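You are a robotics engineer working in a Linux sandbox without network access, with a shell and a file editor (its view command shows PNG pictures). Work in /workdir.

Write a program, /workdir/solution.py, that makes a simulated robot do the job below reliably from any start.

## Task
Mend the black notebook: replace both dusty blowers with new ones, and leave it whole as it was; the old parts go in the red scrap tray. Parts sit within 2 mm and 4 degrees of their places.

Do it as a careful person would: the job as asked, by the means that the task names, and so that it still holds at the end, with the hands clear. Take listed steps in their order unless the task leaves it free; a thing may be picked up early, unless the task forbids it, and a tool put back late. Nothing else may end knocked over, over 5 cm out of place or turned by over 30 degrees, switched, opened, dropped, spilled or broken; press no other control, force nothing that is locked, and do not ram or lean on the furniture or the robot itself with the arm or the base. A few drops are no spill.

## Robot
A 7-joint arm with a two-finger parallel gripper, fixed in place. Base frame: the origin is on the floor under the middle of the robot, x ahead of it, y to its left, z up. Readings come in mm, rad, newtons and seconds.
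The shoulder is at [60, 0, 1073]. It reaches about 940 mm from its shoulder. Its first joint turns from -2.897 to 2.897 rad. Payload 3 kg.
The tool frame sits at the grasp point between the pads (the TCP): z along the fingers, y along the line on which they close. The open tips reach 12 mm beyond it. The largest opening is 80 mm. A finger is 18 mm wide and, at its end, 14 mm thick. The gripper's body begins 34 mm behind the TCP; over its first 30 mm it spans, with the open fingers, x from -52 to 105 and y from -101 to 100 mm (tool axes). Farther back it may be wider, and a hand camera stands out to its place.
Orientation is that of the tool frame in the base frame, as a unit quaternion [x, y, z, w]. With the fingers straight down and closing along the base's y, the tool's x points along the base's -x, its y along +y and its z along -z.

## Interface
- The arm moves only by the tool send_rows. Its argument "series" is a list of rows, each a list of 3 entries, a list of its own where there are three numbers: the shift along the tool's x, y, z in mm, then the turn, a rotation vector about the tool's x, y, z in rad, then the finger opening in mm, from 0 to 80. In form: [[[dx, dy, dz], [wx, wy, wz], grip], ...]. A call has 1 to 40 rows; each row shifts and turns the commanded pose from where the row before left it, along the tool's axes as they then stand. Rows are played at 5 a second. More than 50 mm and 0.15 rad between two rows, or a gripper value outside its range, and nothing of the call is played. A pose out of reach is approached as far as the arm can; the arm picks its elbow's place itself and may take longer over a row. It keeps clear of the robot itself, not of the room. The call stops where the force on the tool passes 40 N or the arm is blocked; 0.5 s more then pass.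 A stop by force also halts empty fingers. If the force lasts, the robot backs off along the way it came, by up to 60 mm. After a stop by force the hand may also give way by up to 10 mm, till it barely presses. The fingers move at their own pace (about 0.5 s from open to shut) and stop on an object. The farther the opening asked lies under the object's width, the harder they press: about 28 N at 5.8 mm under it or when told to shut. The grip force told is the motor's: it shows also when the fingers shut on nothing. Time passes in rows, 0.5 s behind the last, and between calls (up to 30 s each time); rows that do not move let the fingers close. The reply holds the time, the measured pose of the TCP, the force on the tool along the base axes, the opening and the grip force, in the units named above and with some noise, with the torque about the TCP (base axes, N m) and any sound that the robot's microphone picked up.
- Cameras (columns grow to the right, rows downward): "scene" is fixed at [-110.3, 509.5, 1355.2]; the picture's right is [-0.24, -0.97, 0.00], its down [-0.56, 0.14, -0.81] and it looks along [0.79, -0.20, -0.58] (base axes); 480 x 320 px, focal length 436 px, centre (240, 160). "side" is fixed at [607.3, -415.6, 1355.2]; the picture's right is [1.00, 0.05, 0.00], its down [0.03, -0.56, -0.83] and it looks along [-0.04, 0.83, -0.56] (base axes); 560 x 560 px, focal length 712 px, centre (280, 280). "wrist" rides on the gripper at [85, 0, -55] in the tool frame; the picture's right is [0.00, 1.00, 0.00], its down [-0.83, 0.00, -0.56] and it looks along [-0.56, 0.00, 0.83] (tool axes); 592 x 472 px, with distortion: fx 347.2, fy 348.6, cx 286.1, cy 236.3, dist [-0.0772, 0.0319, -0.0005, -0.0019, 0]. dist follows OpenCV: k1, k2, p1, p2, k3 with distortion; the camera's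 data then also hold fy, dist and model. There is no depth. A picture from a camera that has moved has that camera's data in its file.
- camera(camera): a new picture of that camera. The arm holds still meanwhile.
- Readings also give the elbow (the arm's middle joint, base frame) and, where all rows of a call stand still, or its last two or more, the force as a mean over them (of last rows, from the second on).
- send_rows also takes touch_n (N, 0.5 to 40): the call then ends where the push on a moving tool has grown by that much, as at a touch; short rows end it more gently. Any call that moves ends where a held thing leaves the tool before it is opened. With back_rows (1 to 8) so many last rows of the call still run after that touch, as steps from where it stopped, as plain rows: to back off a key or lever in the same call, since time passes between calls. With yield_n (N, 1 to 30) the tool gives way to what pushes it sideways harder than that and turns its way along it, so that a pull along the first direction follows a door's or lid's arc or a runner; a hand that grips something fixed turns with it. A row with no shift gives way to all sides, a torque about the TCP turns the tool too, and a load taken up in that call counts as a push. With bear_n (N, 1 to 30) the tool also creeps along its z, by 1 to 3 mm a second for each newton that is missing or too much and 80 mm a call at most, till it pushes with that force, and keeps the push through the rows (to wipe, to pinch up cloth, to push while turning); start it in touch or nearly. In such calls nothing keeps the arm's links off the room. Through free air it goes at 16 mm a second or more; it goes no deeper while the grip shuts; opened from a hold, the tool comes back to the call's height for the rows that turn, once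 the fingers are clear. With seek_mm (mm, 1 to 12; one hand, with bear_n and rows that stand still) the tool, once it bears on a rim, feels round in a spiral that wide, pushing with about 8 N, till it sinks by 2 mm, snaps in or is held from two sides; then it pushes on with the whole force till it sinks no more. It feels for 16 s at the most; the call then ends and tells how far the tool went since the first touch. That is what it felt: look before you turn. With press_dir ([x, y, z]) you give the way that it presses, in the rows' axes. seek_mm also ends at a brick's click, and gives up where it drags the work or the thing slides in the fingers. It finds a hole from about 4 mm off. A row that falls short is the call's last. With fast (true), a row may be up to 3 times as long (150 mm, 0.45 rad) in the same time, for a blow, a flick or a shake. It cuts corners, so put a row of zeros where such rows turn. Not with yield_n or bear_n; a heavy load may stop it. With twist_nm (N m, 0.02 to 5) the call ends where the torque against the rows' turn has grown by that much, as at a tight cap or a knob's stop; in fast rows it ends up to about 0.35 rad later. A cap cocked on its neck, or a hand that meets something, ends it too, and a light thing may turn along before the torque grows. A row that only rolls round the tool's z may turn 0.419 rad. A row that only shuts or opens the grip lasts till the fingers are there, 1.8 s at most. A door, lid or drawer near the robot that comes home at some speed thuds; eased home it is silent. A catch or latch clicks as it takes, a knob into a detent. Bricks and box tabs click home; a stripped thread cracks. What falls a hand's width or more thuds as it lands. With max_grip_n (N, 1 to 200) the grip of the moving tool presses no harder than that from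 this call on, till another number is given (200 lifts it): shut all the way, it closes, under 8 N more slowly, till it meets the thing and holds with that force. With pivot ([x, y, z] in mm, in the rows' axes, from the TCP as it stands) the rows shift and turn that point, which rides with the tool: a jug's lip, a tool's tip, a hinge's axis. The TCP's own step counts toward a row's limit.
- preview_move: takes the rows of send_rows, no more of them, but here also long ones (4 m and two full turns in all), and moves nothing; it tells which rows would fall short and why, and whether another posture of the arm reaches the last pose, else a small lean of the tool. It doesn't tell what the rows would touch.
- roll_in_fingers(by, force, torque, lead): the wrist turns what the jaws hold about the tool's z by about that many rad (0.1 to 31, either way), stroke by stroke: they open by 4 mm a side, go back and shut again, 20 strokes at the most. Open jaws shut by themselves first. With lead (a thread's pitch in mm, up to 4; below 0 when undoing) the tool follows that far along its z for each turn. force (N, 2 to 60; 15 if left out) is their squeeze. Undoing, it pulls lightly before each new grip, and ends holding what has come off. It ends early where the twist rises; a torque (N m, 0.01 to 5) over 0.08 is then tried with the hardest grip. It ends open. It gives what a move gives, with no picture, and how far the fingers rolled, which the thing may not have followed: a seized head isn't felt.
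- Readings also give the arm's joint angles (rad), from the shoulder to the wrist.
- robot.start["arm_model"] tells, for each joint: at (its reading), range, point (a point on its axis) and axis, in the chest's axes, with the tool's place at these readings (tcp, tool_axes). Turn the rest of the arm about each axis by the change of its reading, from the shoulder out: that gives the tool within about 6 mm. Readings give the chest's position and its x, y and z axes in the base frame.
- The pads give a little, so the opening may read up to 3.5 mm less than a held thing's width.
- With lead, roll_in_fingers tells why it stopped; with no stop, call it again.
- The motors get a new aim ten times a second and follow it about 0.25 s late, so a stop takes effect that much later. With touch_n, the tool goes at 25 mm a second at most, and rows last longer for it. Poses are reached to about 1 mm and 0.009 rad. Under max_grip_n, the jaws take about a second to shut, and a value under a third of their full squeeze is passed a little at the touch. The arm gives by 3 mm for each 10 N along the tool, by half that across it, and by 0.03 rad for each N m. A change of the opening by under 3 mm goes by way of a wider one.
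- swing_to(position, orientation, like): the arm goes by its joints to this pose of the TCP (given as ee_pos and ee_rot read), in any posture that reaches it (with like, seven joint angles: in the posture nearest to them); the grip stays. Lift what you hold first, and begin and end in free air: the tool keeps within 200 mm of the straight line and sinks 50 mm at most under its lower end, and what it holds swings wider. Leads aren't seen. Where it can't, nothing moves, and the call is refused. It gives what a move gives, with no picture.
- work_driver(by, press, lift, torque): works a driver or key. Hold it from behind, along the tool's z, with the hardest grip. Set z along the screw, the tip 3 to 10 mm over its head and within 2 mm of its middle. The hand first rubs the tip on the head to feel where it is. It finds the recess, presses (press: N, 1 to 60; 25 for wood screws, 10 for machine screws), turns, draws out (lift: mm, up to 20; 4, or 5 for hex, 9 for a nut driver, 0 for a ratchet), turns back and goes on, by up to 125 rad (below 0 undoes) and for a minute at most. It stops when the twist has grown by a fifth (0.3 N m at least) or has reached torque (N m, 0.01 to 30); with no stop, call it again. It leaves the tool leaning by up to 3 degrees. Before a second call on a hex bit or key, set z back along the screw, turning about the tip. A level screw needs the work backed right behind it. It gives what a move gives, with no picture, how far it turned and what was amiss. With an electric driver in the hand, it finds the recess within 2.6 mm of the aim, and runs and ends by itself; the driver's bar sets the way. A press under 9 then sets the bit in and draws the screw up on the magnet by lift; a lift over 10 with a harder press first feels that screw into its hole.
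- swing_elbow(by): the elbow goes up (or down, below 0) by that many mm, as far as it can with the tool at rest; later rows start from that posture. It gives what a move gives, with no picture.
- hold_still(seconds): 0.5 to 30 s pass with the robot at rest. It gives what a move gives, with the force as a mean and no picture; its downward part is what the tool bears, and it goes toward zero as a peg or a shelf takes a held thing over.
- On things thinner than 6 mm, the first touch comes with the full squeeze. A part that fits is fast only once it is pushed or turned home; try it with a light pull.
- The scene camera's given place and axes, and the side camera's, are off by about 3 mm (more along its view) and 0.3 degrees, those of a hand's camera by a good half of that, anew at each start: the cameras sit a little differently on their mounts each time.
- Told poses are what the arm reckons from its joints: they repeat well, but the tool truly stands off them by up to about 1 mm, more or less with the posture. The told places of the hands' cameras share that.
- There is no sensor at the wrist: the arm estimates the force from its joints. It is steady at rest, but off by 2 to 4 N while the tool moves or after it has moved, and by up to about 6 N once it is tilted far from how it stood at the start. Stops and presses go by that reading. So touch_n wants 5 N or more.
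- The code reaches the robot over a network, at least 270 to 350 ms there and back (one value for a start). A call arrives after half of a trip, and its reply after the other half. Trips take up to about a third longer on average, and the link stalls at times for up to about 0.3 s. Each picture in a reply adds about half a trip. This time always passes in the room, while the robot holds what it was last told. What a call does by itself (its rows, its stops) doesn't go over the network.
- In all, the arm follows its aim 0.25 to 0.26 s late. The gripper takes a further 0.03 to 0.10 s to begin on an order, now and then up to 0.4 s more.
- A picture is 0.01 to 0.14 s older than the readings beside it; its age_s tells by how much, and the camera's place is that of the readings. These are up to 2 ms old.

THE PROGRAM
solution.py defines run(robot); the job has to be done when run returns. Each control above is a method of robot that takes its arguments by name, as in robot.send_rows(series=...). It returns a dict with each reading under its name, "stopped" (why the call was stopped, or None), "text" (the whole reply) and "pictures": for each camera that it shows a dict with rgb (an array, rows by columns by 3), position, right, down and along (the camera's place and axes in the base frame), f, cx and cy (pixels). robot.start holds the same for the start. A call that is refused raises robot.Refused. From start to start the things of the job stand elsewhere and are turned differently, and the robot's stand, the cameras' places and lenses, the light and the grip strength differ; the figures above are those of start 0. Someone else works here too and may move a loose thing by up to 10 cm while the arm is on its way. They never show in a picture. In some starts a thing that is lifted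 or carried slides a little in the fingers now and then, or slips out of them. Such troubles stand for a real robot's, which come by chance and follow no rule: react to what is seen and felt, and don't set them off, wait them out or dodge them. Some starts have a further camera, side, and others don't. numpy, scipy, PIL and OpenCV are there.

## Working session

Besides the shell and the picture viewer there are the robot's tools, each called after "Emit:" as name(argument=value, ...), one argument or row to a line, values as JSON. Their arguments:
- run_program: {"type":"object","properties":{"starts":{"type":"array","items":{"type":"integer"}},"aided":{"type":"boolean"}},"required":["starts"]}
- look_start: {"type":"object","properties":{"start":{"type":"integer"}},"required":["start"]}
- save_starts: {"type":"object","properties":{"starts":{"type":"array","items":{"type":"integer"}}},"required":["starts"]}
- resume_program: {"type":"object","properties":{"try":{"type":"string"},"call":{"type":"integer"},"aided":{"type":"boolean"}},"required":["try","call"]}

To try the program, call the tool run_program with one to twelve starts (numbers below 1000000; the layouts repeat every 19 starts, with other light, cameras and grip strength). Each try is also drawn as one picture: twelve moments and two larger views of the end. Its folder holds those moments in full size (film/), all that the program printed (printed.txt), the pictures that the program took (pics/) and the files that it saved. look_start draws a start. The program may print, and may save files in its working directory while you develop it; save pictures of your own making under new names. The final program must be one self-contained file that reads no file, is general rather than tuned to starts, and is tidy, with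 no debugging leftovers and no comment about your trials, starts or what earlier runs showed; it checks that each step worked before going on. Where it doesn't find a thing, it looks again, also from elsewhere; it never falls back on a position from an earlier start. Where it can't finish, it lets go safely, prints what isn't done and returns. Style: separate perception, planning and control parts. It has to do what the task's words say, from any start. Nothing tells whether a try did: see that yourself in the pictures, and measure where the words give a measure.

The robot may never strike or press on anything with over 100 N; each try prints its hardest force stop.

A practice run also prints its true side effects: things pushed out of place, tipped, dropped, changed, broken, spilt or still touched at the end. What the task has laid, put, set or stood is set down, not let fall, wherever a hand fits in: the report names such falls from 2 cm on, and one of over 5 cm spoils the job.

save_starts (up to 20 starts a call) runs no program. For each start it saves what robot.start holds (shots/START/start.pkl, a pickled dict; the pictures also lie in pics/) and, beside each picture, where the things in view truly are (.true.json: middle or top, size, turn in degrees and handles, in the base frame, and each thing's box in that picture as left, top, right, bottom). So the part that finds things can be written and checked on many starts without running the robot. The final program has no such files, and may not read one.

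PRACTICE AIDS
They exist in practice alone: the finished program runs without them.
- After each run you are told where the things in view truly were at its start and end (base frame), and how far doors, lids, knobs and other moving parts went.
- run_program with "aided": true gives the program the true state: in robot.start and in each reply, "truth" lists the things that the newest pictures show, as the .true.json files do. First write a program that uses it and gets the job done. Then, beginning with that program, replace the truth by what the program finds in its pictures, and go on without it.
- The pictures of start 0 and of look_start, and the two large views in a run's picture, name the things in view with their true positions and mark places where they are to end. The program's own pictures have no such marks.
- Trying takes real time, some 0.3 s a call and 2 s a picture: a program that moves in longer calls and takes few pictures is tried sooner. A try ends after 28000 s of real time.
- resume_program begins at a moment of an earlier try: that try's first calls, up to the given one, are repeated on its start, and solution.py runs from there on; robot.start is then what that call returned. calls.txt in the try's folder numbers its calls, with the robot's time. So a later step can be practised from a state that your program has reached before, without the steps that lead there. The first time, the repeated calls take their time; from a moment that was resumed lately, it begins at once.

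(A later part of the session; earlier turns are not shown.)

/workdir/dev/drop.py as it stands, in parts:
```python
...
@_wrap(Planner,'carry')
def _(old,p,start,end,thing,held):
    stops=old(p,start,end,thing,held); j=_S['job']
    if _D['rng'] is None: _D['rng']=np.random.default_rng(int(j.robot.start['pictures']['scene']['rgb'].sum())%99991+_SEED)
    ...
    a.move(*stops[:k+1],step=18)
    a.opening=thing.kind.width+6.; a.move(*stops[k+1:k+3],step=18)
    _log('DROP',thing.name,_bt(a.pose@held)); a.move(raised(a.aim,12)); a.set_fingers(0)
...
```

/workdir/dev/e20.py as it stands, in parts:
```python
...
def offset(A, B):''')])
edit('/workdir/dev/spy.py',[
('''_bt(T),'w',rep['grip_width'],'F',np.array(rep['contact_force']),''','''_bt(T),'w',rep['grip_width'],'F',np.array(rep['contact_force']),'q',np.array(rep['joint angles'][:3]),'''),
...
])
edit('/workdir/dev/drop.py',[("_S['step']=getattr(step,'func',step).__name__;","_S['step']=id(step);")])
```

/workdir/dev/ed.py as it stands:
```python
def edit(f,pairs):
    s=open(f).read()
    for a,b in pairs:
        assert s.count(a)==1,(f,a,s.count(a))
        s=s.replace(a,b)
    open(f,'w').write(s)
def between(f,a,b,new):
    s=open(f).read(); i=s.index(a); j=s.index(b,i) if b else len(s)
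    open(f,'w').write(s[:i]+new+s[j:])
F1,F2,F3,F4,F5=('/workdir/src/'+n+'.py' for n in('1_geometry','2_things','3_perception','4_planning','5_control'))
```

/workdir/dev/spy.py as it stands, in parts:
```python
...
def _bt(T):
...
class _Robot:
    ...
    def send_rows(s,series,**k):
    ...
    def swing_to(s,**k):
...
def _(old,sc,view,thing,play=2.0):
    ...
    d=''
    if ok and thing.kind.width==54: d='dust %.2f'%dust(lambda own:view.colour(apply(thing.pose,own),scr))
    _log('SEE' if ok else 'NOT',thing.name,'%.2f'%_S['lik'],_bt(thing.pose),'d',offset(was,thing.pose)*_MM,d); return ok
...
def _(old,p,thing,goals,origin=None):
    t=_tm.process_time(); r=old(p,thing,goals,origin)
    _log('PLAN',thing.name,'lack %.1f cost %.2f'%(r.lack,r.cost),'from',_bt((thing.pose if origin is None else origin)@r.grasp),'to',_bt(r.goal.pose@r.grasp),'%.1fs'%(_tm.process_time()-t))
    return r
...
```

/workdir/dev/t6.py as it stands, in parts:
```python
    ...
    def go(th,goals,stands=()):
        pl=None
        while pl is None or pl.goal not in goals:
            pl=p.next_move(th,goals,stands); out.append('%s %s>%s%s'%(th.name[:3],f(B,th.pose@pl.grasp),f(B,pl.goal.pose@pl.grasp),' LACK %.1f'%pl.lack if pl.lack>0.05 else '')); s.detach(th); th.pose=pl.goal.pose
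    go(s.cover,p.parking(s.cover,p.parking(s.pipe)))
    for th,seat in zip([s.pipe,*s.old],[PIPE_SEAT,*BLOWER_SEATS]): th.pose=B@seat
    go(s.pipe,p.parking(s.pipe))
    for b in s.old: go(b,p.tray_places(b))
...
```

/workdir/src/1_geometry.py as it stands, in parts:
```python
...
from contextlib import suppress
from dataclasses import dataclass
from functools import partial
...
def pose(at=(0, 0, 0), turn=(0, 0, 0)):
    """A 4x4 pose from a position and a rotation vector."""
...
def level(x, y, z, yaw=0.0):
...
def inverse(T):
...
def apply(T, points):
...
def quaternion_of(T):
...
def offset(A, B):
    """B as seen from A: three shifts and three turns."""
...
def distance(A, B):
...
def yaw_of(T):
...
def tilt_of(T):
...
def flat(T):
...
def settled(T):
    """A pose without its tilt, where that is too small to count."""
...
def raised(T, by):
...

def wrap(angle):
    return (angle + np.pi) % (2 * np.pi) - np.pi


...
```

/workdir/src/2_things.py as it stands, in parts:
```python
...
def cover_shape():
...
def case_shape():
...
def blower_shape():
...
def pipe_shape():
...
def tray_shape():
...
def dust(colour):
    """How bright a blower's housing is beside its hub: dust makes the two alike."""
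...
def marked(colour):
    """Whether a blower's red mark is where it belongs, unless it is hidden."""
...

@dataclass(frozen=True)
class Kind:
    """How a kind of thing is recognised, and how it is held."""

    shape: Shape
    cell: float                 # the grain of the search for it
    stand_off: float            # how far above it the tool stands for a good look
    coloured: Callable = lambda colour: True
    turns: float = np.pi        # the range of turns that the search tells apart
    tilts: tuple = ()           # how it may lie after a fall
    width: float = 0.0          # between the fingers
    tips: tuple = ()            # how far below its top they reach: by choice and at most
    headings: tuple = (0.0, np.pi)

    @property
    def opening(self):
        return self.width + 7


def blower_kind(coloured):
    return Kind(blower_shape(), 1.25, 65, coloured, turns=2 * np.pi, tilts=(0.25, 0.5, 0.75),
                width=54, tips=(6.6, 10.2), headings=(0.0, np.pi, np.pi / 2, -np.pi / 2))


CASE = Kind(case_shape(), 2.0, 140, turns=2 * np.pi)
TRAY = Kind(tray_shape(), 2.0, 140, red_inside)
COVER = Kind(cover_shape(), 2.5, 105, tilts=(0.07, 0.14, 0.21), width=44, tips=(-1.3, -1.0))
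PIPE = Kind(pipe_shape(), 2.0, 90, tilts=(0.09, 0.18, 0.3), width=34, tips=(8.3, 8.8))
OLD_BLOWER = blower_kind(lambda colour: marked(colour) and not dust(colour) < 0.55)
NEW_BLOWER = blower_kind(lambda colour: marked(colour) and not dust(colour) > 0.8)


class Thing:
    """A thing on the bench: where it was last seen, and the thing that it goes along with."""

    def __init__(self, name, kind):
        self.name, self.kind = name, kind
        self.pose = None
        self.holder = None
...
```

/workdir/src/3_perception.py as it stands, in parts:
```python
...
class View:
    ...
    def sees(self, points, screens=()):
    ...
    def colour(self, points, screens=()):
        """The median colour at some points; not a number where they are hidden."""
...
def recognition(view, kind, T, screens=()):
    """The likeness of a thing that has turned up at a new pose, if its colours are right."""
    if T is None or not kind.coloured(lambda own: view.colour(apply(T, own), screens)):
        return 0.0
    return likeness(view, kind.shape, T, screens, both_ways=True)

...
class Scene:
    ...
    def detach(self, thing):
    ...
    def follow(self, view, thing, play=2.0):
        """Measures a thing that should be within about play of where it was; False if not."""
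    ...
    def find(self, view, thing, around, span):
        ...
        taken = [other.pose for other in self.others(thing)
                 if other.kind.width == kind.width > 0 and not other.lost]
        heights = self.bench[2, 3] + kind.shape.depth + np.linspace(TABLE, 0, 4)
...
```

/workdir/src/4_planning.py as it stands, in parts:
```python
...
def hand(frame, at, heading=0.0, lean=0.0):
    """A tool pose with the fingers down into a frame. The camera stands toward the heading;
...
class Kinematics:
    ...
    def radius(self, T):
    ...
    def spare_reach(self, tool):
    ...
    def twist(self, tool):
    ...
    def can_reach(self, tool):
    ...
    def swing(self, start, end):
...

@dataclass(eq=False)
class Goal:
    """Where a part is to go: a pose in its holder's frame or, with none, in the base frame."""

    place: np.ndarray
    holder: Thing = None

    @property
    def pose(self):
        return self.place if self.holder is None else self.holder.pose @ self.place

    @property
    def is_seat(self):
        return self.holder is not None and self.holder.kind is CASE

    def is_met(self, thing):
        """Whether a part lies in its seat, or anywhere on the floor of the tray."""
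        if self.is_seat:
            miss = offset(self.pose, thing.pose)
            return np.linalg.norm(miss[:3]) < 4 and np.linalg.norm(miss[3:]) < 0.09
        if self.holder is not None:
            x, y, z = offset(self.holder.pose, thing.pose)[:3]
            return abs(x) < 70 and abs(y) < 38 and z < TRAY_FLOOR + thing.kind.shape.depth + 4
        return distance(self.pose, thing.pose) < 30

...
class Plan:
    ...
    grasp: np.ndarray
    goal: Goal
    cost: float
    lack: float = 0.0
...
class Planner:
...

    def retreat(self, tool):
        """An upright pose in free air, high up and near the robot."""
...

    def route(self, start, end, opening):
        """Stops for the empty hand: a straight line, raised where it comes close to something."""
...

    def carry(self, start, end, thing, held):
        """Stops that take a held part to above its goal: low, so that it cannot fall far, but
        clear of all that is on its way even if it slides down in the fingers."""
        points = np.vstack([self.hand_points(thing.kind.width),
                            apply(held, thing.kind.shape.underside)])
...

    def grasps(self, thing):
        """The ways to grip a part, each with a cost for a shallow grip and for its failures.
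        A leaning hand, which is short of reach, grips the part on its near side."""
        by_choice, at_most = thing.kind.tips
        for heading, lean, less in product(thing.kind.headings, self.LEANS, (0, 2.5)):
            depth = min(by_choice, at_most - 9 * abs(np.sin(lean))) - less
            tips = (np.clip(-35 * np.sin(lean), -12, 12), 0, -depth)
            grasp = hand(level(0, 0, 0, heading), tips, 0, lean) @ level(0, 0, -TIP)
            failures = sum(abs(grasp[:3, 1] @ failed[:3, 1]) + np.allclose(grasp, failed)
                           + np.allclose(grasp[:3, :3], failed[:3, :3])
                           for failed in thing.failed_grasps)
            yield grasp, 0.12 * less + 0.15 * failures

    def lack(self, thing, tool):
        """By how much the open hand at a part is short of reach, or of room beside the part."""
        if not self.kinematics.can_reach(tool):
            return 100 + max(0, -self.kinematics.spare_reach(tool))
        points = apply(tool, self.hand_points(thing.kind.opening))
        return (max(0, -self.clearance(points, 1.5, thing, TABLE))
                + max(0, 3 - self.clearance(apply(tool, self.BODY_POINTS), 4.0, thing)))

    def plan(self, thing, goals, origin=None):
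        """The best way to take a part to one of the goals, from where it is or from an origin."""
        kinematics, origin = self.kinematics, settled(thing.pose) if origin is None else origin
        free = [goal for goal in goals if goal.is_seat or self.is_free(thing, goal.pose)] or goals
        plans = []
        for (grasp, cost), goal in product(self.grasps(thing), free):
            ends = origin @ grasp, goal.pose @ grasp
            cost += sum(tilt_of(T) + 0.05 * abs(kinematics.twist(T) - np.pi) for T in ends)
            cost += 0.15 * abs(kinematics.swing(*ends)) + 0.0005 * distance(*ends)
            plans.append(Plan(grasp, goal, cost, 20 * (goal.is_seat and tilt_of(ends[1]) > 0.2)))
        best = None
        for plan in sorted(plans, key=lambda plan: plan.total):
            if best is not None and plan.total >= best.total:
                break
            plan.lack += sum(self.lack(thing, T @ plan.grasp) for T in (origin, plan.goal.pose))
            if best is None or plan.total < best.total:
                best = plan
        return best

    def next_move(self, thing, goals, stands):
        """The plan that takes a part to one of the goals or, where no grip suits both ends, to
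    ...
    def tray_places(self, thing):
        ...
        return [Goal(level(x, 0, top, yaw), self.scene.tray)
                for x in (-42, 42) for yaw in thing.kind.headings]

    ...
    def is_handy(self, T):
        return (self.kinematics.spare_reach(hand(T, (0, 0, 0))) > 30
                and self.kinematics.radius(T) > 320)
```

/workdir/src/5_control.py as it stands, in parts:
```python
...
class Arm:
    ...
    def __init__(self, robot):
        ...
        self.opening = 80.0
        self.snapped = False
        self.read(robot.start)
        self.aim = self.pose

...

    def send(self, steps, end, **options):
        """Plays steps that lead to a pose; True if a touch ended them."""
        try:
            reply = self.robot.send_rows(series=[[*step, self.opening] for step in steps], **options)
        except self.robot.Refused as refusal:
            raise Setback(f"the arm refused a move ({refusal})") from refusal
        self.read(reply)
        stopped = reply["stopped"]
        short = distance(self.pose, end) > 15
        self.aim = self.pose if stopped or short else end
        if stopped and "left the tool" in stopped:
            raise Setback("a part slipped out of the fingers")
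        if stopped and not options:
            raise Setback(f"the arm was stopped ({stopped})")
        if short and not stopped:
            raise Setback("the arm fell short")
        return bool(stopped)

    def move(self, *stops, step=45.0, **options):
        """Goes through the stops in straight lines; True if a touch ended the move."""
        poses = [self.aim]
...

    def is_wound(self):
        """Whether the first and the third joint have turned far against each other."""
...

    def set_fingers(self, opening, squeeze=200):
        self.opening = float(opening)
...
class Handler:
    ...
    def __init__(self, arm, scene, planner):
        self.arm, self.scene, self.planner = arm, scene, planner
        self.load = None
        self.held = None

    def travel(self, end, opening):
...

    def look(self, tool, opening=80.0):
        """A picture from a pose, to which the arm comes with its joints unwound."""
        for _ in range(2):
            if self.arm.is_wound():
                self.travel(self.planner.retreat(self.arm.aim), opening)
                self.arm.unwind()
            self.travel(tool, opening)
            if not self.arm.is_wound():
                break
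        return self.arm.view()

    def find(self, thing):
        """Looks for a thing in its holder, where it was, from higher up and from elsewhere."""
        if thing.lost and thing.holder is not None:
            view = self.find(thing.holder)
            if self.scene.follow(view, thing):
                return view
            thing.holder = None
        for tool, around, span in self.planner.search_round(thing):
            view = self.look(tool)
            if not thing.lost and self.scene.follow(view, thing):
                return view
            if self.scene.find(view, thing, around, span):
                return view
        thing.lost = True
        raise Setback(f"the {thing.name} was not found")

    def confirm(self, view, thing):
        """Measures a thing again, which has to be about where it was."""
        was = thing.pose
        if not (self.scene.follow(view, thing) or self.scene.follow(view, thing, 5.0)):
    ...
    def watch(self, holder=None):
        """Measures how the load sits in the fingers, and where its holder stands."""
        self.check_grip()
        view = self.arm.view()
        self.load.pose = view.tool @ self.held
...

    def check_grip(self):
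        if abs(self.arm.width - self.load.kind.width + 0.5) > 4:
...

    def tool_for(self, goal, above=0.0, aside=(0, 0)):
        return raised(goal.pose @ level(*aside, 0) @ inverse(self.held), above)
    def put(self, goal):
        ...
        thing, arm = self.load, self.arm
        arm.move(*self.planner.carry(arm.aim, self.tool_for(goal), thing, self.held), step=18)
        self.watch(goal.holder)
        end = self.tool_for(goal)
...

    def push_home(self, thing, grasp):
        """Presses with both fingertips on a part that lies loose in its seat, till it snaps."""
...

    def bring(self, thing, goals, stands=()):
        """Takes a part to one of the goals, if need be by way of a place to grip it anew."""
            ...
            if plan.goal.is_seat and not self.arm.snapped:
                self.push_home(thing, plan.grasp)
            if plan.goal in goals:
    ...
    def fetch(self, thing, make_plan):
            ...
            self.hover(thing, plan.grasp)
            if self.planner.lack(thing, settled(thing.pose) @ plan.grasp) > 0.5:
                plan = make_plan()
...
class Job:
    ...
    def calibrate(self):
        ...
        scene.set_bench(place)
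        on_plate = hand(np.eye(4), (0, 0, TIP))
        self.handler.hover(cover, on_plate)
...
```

```bash
cd /workdir && cat > dev/e22.py <<'E'
from ed import *
edit(F1,[('''def wrap(angle):''','''def backed(tool, by):
    return tool @ level(0, 0, -by)


def wrap(angle):''')])
between(F2,'@dataclass(frozen=True)\nclass Kind','class Thing:','''@dataclass(frozen=True)
class Grip:
    """Where the fingers take hold of a part."""

    heading: float              # of the hand, in the part's frame
    width: float                # of the part between the fingers
    aside: float = 0.0          # of the fingers from the part's middle, along its y


@dataclass(frozen=True)
class Kind:
    """How a kind of thing is recognised, and how it is held."""

    shape: Shape
    cell: float                 # the grain of the search for it
    stand_off: float            # how far above it the tool stands for a good look
    coloured: Callable = lambda colour: True
    turns: float = np.pi        # the range of turns that the search tells apart
    tilts: tuple = ()           # how it may lie after a fall
    grips: tuple = ()
    tips: tuple = ()            # how far below its top the fingers reach: by choice and at most


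ENDWISE, CROSSWISE = (0.0, np.pi), (np.pi / 2, -np.pi / 2)
CASE = Kind(case_shape(), 2.0, 140, turns=2 * np.pi)
TRAY = Kind(tray_shape(), 2.0, 140, red_inside)
COVER = Kind(cover_shape(), 2.5, 105, tilts=(0.07, 0.14, 0.21), tips=(-1.3, -1.0),
             grips=tuple(Grip(heading, 44) for heading in ENDWISE))
PIPE = Kind(pipe_shape(), 2.0, 90, tilts=(0.09, 0.18, 0.3, 0.5), tips=(8.3, 8.8),
            grips=(*(Grip(heading, 34) for heading in ENDWISE),
                   *(Grip(heading, 41, aside) for heading in CROSSWISE for aside in (15, -15))))
BLOWER = Kind(blower_shape(), 1.25, 65, turns=2 * np.pi, tilts=(0.25, 0.5, 0.75), tips=(6.6, 10.2),
              grips=tuple(Grip(heading, 54) for heading in ENDWISE + CROSSWISE))
OLD_BLOWER = replace(BLOWER, coloured=lambda colour: marked(colour) and not dust(colour) < 0.55)
NEW_BLOWER = replace(BLOWER, coloured=lambda colour: marked(colour) and not dust(colour) > 0.8)


''')
edit(F1,[('from dataclasses import dataclass','from dataclasses import dataclass, replace')])
edit(F3,[
('''    """The likeness of a thing that has turned up at a new pose, if its colours are right."""
    if T is None or not kind.coloured(lambda own: view.colour(apply(T, own), screens)):
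        return 0.0
''','''    """The likeness of a thing that has turned up at a new pose, if its colours are right and
    it would not be mostly hidden there."""
    if T is None or not kind.coloured(lambda own: view.colour(apply(T, own), screens)):
        return 0.0
    points = apply(T, kind.shape.points)
    if view.sees(points, screens).sum() < 0.65 * view.sees(points).sum():
        return 0.0
'''),
('other.kind.width == kind.width > 0 and not other.lost','other.kind.shape is kind.shape and not other.lost'),
])
between(F4,'@dataclass\nclass Plan:','    goal: Goal\n','''@dataclass(eq=False)
class Grasp:
    """The tool's pose in a part's frame, and the part's width between the fingers. A part is
    seated only in a plain grasp: on its middle and square to it."""

    place: np.ndarray
    width: float
    plain: bool = True

    @property
    def opening(self):
        return self.width + 7

    def on(self, T):
        return settled(T) @ self.place


@dataclass
class Plan:
    """A grasp of a part, the part's goal, and by how much the hand would be short of room or
    reach."""

    grasp: Grasp
''')
between(F4,'    def retreat(self','    def route(self','''    def retreat(self, start, end):
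        """Two upright poses in free air, high up, near the robot and away from the mast behind
        it: with the hand twisted as at the start, and as at the end."""
        bearing = self.kinematics.bearing
        way = level(*self.kinematics.shoulder[:2], self.scene.bench[2, 3], min(bearing(start), 1.6))
        return [hand(way, (400, 0, 230), yaw_of(T) - bearing(T)) for T in (start, end)]

''')
between(F4,'    def grasps(self','    def next_move(self','''    def grasps(self, thing):
        """The ways to grip a part, each with a cost for a shallow or a one-sided grip and for
        its failures. A leaning hand, which is short of reach, grips the part on its near side."""
        by_choice, at_most = thing.kind.tips
        for grip, lean, less in product(thing.kind.grips, self.LEANS, (0, 2.5)):
            depth = min(by_choice, at_most - 9 * abs(np.sin(lean))) - less
            near = 0 if grip.aside else np.clip(-35 * np.sin(lean), -12, 12)
            place = backed(hand(level(0, grip.aside, 0, grip.heading), (near, 0, -depth), 0, lean), TIP)
            failures = sum(abs(place[:3, 1] @ failed.place[:3, 1]) + np.allclose(place, failed.place)
                           + np.allclose(place[:3, :3], failed.place[:3, :3])
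                           for failed in thing.failed_grasps)
            yield (Grasp(place, grip.width, plain=not (grip.aside or lean)),
                   0.12 * (by_choice - depth) + 0.04 * abs(grip.aside) + 0.15 * failures)

    def lack(self, thing, grasp, T):
        """By how much the open hand is short of reach or of room, with a part at a pose."""
        tool = grasp.on(T)
        if not self.kinematics.can_reach(tool):
            return 100 + max(0, -self.kinematics.spare_reach(tool))
        points = apply(tool, self.hand_points(grasp.opening))
        return (max(0, -self.clearance(points, 1.5, thing, TABLE))
                + max(0, 3 - self.clearance(apply(tool, self.BODY_POINTS), 4.0, thing)))

    def plan(self, thing, goals, origin=None):
        """The best way to take a part to one of the goals, from where it is or from an origin:
        with the hand upright, above all across the fingers, and with little travel."""
        kinematics, origin = self.kinematics, thing.pose if origin is None else origin
        free = [goal for goal in goals if goal.is_seat or self.is_free(thing, goal.pose)] or goals
        plans = []
        for (grasp, cost), goal in product(self.grasps(thing), free):
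            ends = grasp.on(origin), grasp.on(goal.pose)
            cost += sum(tilt_of(T) + 2 * abs(T[2, 1]) + 0.05 * abs(kinematics.twist(T) - np.pi)
                        for T in ends)
            cost += 0.15 * abs(kinematics.swing(*ends)) + 0.0005 * distance(*ends)
            plans.append(Plan(grasp, goal, cost, 20 * (goal.is_seat and not grasp.plain)))
        best = None
        for plan in sorted(plans, key=lambda plan: plan.total):
            if best is not None and plan.total >= best.total:
                break
            plan.lack += sum(self.lack(thing, plan.grasp, T) for T in (origin, plan.goal.pose))
            if best is None or plan.total < best.total:
                best = plan
        return best

''')
edit(F4,[
('def carry(self, start, end, thing, held):','def carry(self, start, end, thing, held, width):'),
('self.hand_points(thing.kind.width),','self.hand_points(width),'),
('for x in (-42, 42) for yaw in thing.kind.headings]','for x in (-42, 42) for yaw in ENDWISE + CROSSWISE]'),
('''                and self.kinematics.radius(T) > 320)''','''                and self.kinematics.radius(T) > 320 and abs(self.kinematics.bearing(T)) < 2.3)'''),
])
between(F5,'    def send(self','    def move(self','''    def send(self, steps, end, **options):
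        """Plays steps that lead to a pose; True if a touch ended them."""
        try:
            reply = self.robot.send_rows(series=[[*step, self.opening] for step in steps], **options)
        except self.robot.Refused as refusal:
            raise Setback(f"the arm refused a move ({refusal})") from refusal
        self.read(reply)
        stopped = reply["stopped"] or ""
        short = not stopped and distance(self.pose, end) > 15
        self.aim = self.pose if stopped or short else end
        if "left the tool" in stopped:
            raise Setback("a part slipped out of the fingers")
        if short or "blocked" in stopped:
            self.hampered = True
            raise Setback("the arm could not go on")
        if stopped and not options:
            raise Setback("the hand met something on its way")
        return bool(stopped)

''')
between(F5,'    def is_wound(self','    def set_fingers','''    def is_awkward(self):
        """Whether the arm was hampered, or its first and third joints are wound far apart."""
        return self.hampered or abs(self.joints[2]) > 0.7

    def unwind(self):
        """Brings the elbow back over the line from the shoulder to the tool, in free air."""
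        q, self.hampered = self.joints, False
        like = [q[0] + q[2], q[1] * np.cos(q[2]), 0, q[3], 0, q[5], q[6]]
        with suppress(self.robot.Refused):
            self.read(self.robot.swing_to(position=(self.aim[:3, 3] + self.bias).tolist(), like=like,
                                          orientation=quaternion_of(self.aim).tolist()))
            self.aim = self.pose

''')
between(F5,'    def look(self, tool','    def confirm(self','''    def look(self, tool, opening=80.0):
        """A picture from a pose, to which the arm comes with its joints unwound."""
        for _ in range(2):
            if self.arm.is_awkward():
                for stop in self.planner.retreat(self.arm.aim, tool):
                    self.travel(stop, opening)
                self.arm.unwind()
            self.travel(tool, opening)
            if not self.arm.is_awkward():
                break
        return self.arm.view()

    def find(self, thing):
        """Looks for a thing in its holder, where it was, from higher up and from elsewhere."""
        if thing.lost and thing.holder is not None:
            view = self.find(thing.holder)
            if self.scene.follow(view, thing):
                return view
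            thing.holder = None
        for tool, around, span in self.planner.search_round(thing):
            with suppress(Setback):
                view = self.look(tool)
                if not thing.lost and self.scene.follow(view, thing):
                    return view
                if self.scene.find(view, thing, around, span):
                    return view
        thing.lost = True
        raise Setback(f"the {thing.name} was not found")

''')
between(F5,'    def check_grip(self','    def tool_for(self','''    def check_grip(self, thing):
        if abs(self.arm.width - self.grasp.width + 0.5) > 4:
            raise Setback(f"the fingers do not hold the {thing.name}")

    def hover(self, thing, grasp):
        """Measures a part from above its grip."""
        tool = raised(grasp.on(thing.pose), thing.kind.stand_off)
        self.confirm(self.look(tool, grasp.opening), thing)

    def close_in(self, thing, grasp):
        """Measures a part again from just above its grip; the tool's pose for that grip."""
        if self.arm.move(raised(grasp.on(thing.pose), 24), step=10, touch_n=12):
            raise Setback(f"something is in the way to the {thing.name}")
        self.confirm(self.arm.view(), thing)
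        return grasp.on(thing.pose)

    def pick(self, thing, grasp):
        """Grips a part, gently at first if it lies aslant, and lifts it a little."""
        arm, tool = self.arm, self.close_in(thing, grasp)
        self.grasp, aslant = grasp, tilt_of(thing.pose) > 0.2
        try:
            if arm.move(backed(tool, 16), tool, step=2.5, touch_n=7):
                if offset(tool, arm.pose)[2] < -3.5:
                    raise Setback(f"the fingers met something at the {thing.name}")
                arm.move(backed(arm.aim, 0.8))
            arm.set_fingers(0, squeeze=10 if aslant else 200)
            self.check_grip(thing)
        except Setback:
            self.draw_back(30)
            raise
        gripped = inverse(arm.pose) @ thing.pose
        self.load, self.held = thing, gripped
        self.scene.detach(thing)
        arm.move(raised(arm.aim, 8), step=2)
        if aslant:
            arm.set_fingers(0)
        self.watch()
        if offset(gripped, self.held)[2] < -3.5:
            raise Setback(f"the {thing.name} slid in the fingers")

''')
between(F5,'    def push_home(self','    def bring(self','''    def push_home(self, thing):
        """Presses with both fingertips on a part that lies loose in its seat, till it snaps."""
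        arm, tool = self.arm, self.grasp.on(flat(thing.pose))
        arm.set_fingers(self.grasp.width - 14)
        arm.move(raised(tool, 25))
        self.lower(tool[2, 3] + 7)
        for depth in (3, 6):
            if not arm.snapped:
                arm.press(depth)
        arm.move(raised(arm.aim, 20), step=7)
        if not arm.snapped:
            raise Setback(f"the {thing.name} did not snap into its seat")

    def draw_back(self, rise):
        self.arm.set_fingers(self.grasp.opening)
        self.arm.move(backed(self.arm.aim, 14), step=7)
        self.arm.move(raised(self.arm.aim, rise - 14))

    def release(self, rise):
        """Eases the squeeze before it opens, so that the part does not jump."""
        thing, self.load = self.load, None
        thing.pose = self.arm.pose @ self.held
        with suppress(Setback):
            self.arm.set_fingers(0, squeeze=10)
            self.arm.set_fingers(0, squeeze=3)
        self.draw_back(rise)

    def let_go(self):
        """Sets down what the fingers still hold, right where it is, and lifts the hand clear."""
        thing, arm = self.load, self.arm
        if thing is None:
            return
        thing.lost = True
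        with suppress(Setback):
            if arm.width > 2:
                arm.set_fingers(0)
            if arm.width > 2:
                lowest = apply(arm.pose @ self.held, thing.kind.shape.underside)[:, 2].min()
                self.lower(arm.pose[2, 3] - max(0, lowest - self.scene.bench[2, 3] - TABLE))
        if arm.width > 2:
            self.release(40)
        else:
            self.load, thing.pose = None, arm.pose @ self.held
            arm.move(raised(arm.aim, 40), step=10)

''')
edit(F5,[
('''        self.snapped = False
        self.read(robot.start)''','''        self.snapped = False
        self.hampered = False
        self.read(robot.start)'''),
('''        self.load = None
        self.held = None
''','''        self.grasp = None
        self.load = None
        self.held = None
'''),
('''        self.check_grip()
        view = self.arm.view()''','''        self.check_grip(self.load)
        view = self.arm.view()'''),
('''        arm.move(*self.planner.carry(arm.aim, self.tool_for(goal), thing, self.held), step=18)
''','''        stops = self.planner.carry(arm.aim, self.tool_for(goal), thing, self.held, arm.width)
        arm.move(*stops, step=18)
'''),
('self.push_home(thing, plan.grasp)','self.push_home(thing)'),
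('self.planner.lack(thing, settled(thing.pose) @ plan.grasp) > 0.5','self.planner.lack(thing, plan.grasp, thing.pose) > 0.5'),
('on_plate = hand(np.eye(4), (0, 0, TIP))','on_plate = Grasp(hand(np.eye(4), (0, 0, TIP)), COVER.grips[0].width)'),
])
edit('/workdir/dev/spy.py',[("thing.kind.width==54","'blower' in thing.name"),
("_bt((thing.pose if origin is None else origin)@r.grasp),'to',_bt(r.goal.pose@r.grasp)","_bt(r.grasp.on(thing.pose if origin is None else origin)),'to',_bt(r.grasp.on(r.goal.pose)),'w%d'%r.grasp.width")])
edit('/workdir/dev/drop.py',[("def _(old,p,start,end,thing,held):\n    stops=old(p,start,end,thing,held)","def _(old,p,start,end,thing,held,width):\n    stops=old(p,start,end,thing,held,width)"),("thing.kind.width+6.","width+6.5")])
edit('/workdir/dev/t6.py',[("th.pose@pl.grasp","pl.grasp.on(th.pose)"),("pl.goal.pose@pl.grasp","pl.grasp.on(pl.goal.pose)"),
("go(s.cover,p.parking(s.cover,p.parking(s.pipe)))","pp=p.parking(s.pipe); go(s.cover,p.parking(s.cover,[(s.pipe,pp[0].pose)]))"),("go(s.pipe,p.parking(s.pipe))","go(s.pipe,pp)")])
E
cd dev && python3 e22.py && cd .. && python3 dev/t6.py $(seq 0 18) > /tmp/t6.txt; grep -c . /tmp/t6.txt; head -10 /tmp/t6.txt; echo; awk '/^[0-9]/{h=$0} /l[1-9]|LACK/{print h, $0}' /tmp/t6.txt; grep "^   cov.*(0 0 13.3 h0 l0)>" /tmp/t6.txt | sort | uniq -c; grep "^   hea" /tmp/t6.txt | sort | uniq -c; grep -h "PLAN new" runs/015_*/log.txt | awk '{print $(NF-2),$(NF-1)}' | sort | uniq -c
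```

```text
195
0
   0.4s
   cov (0 0 13.3 h0 l0)>(-510 -40 -25.7 h0 l0)
   hea (0 42 0.0 h0 l0)>(-320 -54 -24.8 h0 l0)
   dus (-98 42 -0.9 h0 l0)>(248 -75 -7.2 h0 l0)
   dus (98 42 -0.9 h0 l0)>(332 -75 -7.2 h0 l0)
   new (240 60 -6.0 h0 l0)>(-98 42 -0.9 h0 l0)
   new (340 60 -6.0 h0 l0)>(98 42 -0.9 h0 l0)
   hea (-320 -54 -24.8 h0 l0)>(0 42 0.0 h0 l0)
   cov (-510 -40 -25.7 h0 l0)>(0 0 13.3 h0 l0)

1    new (340 44 -6.7 h-90 l20)>(240 44 -6.7 h-90 l20)
7    new (340 44 -6.7 h-90 l20)>(240 44 -6.7 h-90 l20)
11    new (340 52 -6.2 h-90 l10)>(240 52 -6.2 h-90 l10)
16    new (240 52 -6.2 h-90 l10)>(-300 22 -25.8 h-90 l10)
16    new (340 44 -6.7 h-90 l20)>(-300 14 -26.3 h-90 l20)
      2    cov (0 0 13.3 h0 l0)>(-490 -20 -25.7 h0 l0)
     17    cov (0 0 13.3 h0 l0)>(-510 -40 -25.7 h0 l0)
      6    hea (-0 42 0.0 h0 l0)>(-320 -54 -24.8 h0 l0)
      6    hea (-320 -54 -24.8 h0 l0)>(-0 42 0.0 h0 l0)
     13    hea (-320 -54 -24.8 h0 l0)>(0 42 0.0 h0 l0)
     13    hea (0 42 0.0 h0 l0)>(-320 -54 -24.8 h0 l0)
     47 0. ]
      8 10. ]
      8 20. ]
```

```bash
cd /workdir; ls; ls src dev; wc -l src/*
```

```text
__pycache__
dev
pics
runs
shots
solution.py
src
start0
dev:
arm.py
base.py
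build.sh
case9.pkl
caseposes.pkl
core.py
drop.py
e1.py
e2.py
e20.py
e21.py
e22.py
e3.py
e4.py
e5.py
e6.py
e7.py
e8.py
e9.py
ed.py
lab.py
lab2.py
m1.py
m2.py
m3.py
m4.py
m5.py
m6.py
m7.py
m8.py
m9.pkl
mont.py
mounts.pkl
pf.py
pf2.py
shapes.py
show.sh
slides.py
spy.py
sumry.py
t1.py
t2.py
t3.py
t4.py
t5.py
t6.py
v1.py
v2.py
vis.py
x1.py

src:
1_geometry.py
2_things.py
3_perception.py
4_planning.py
5_control.py
  150 src/1_geometry.py
  231 src/2_things.py
  394 src/3_perception.py
  288 src/4_planning.py
  516 src/5_control.py
 1579 total
```

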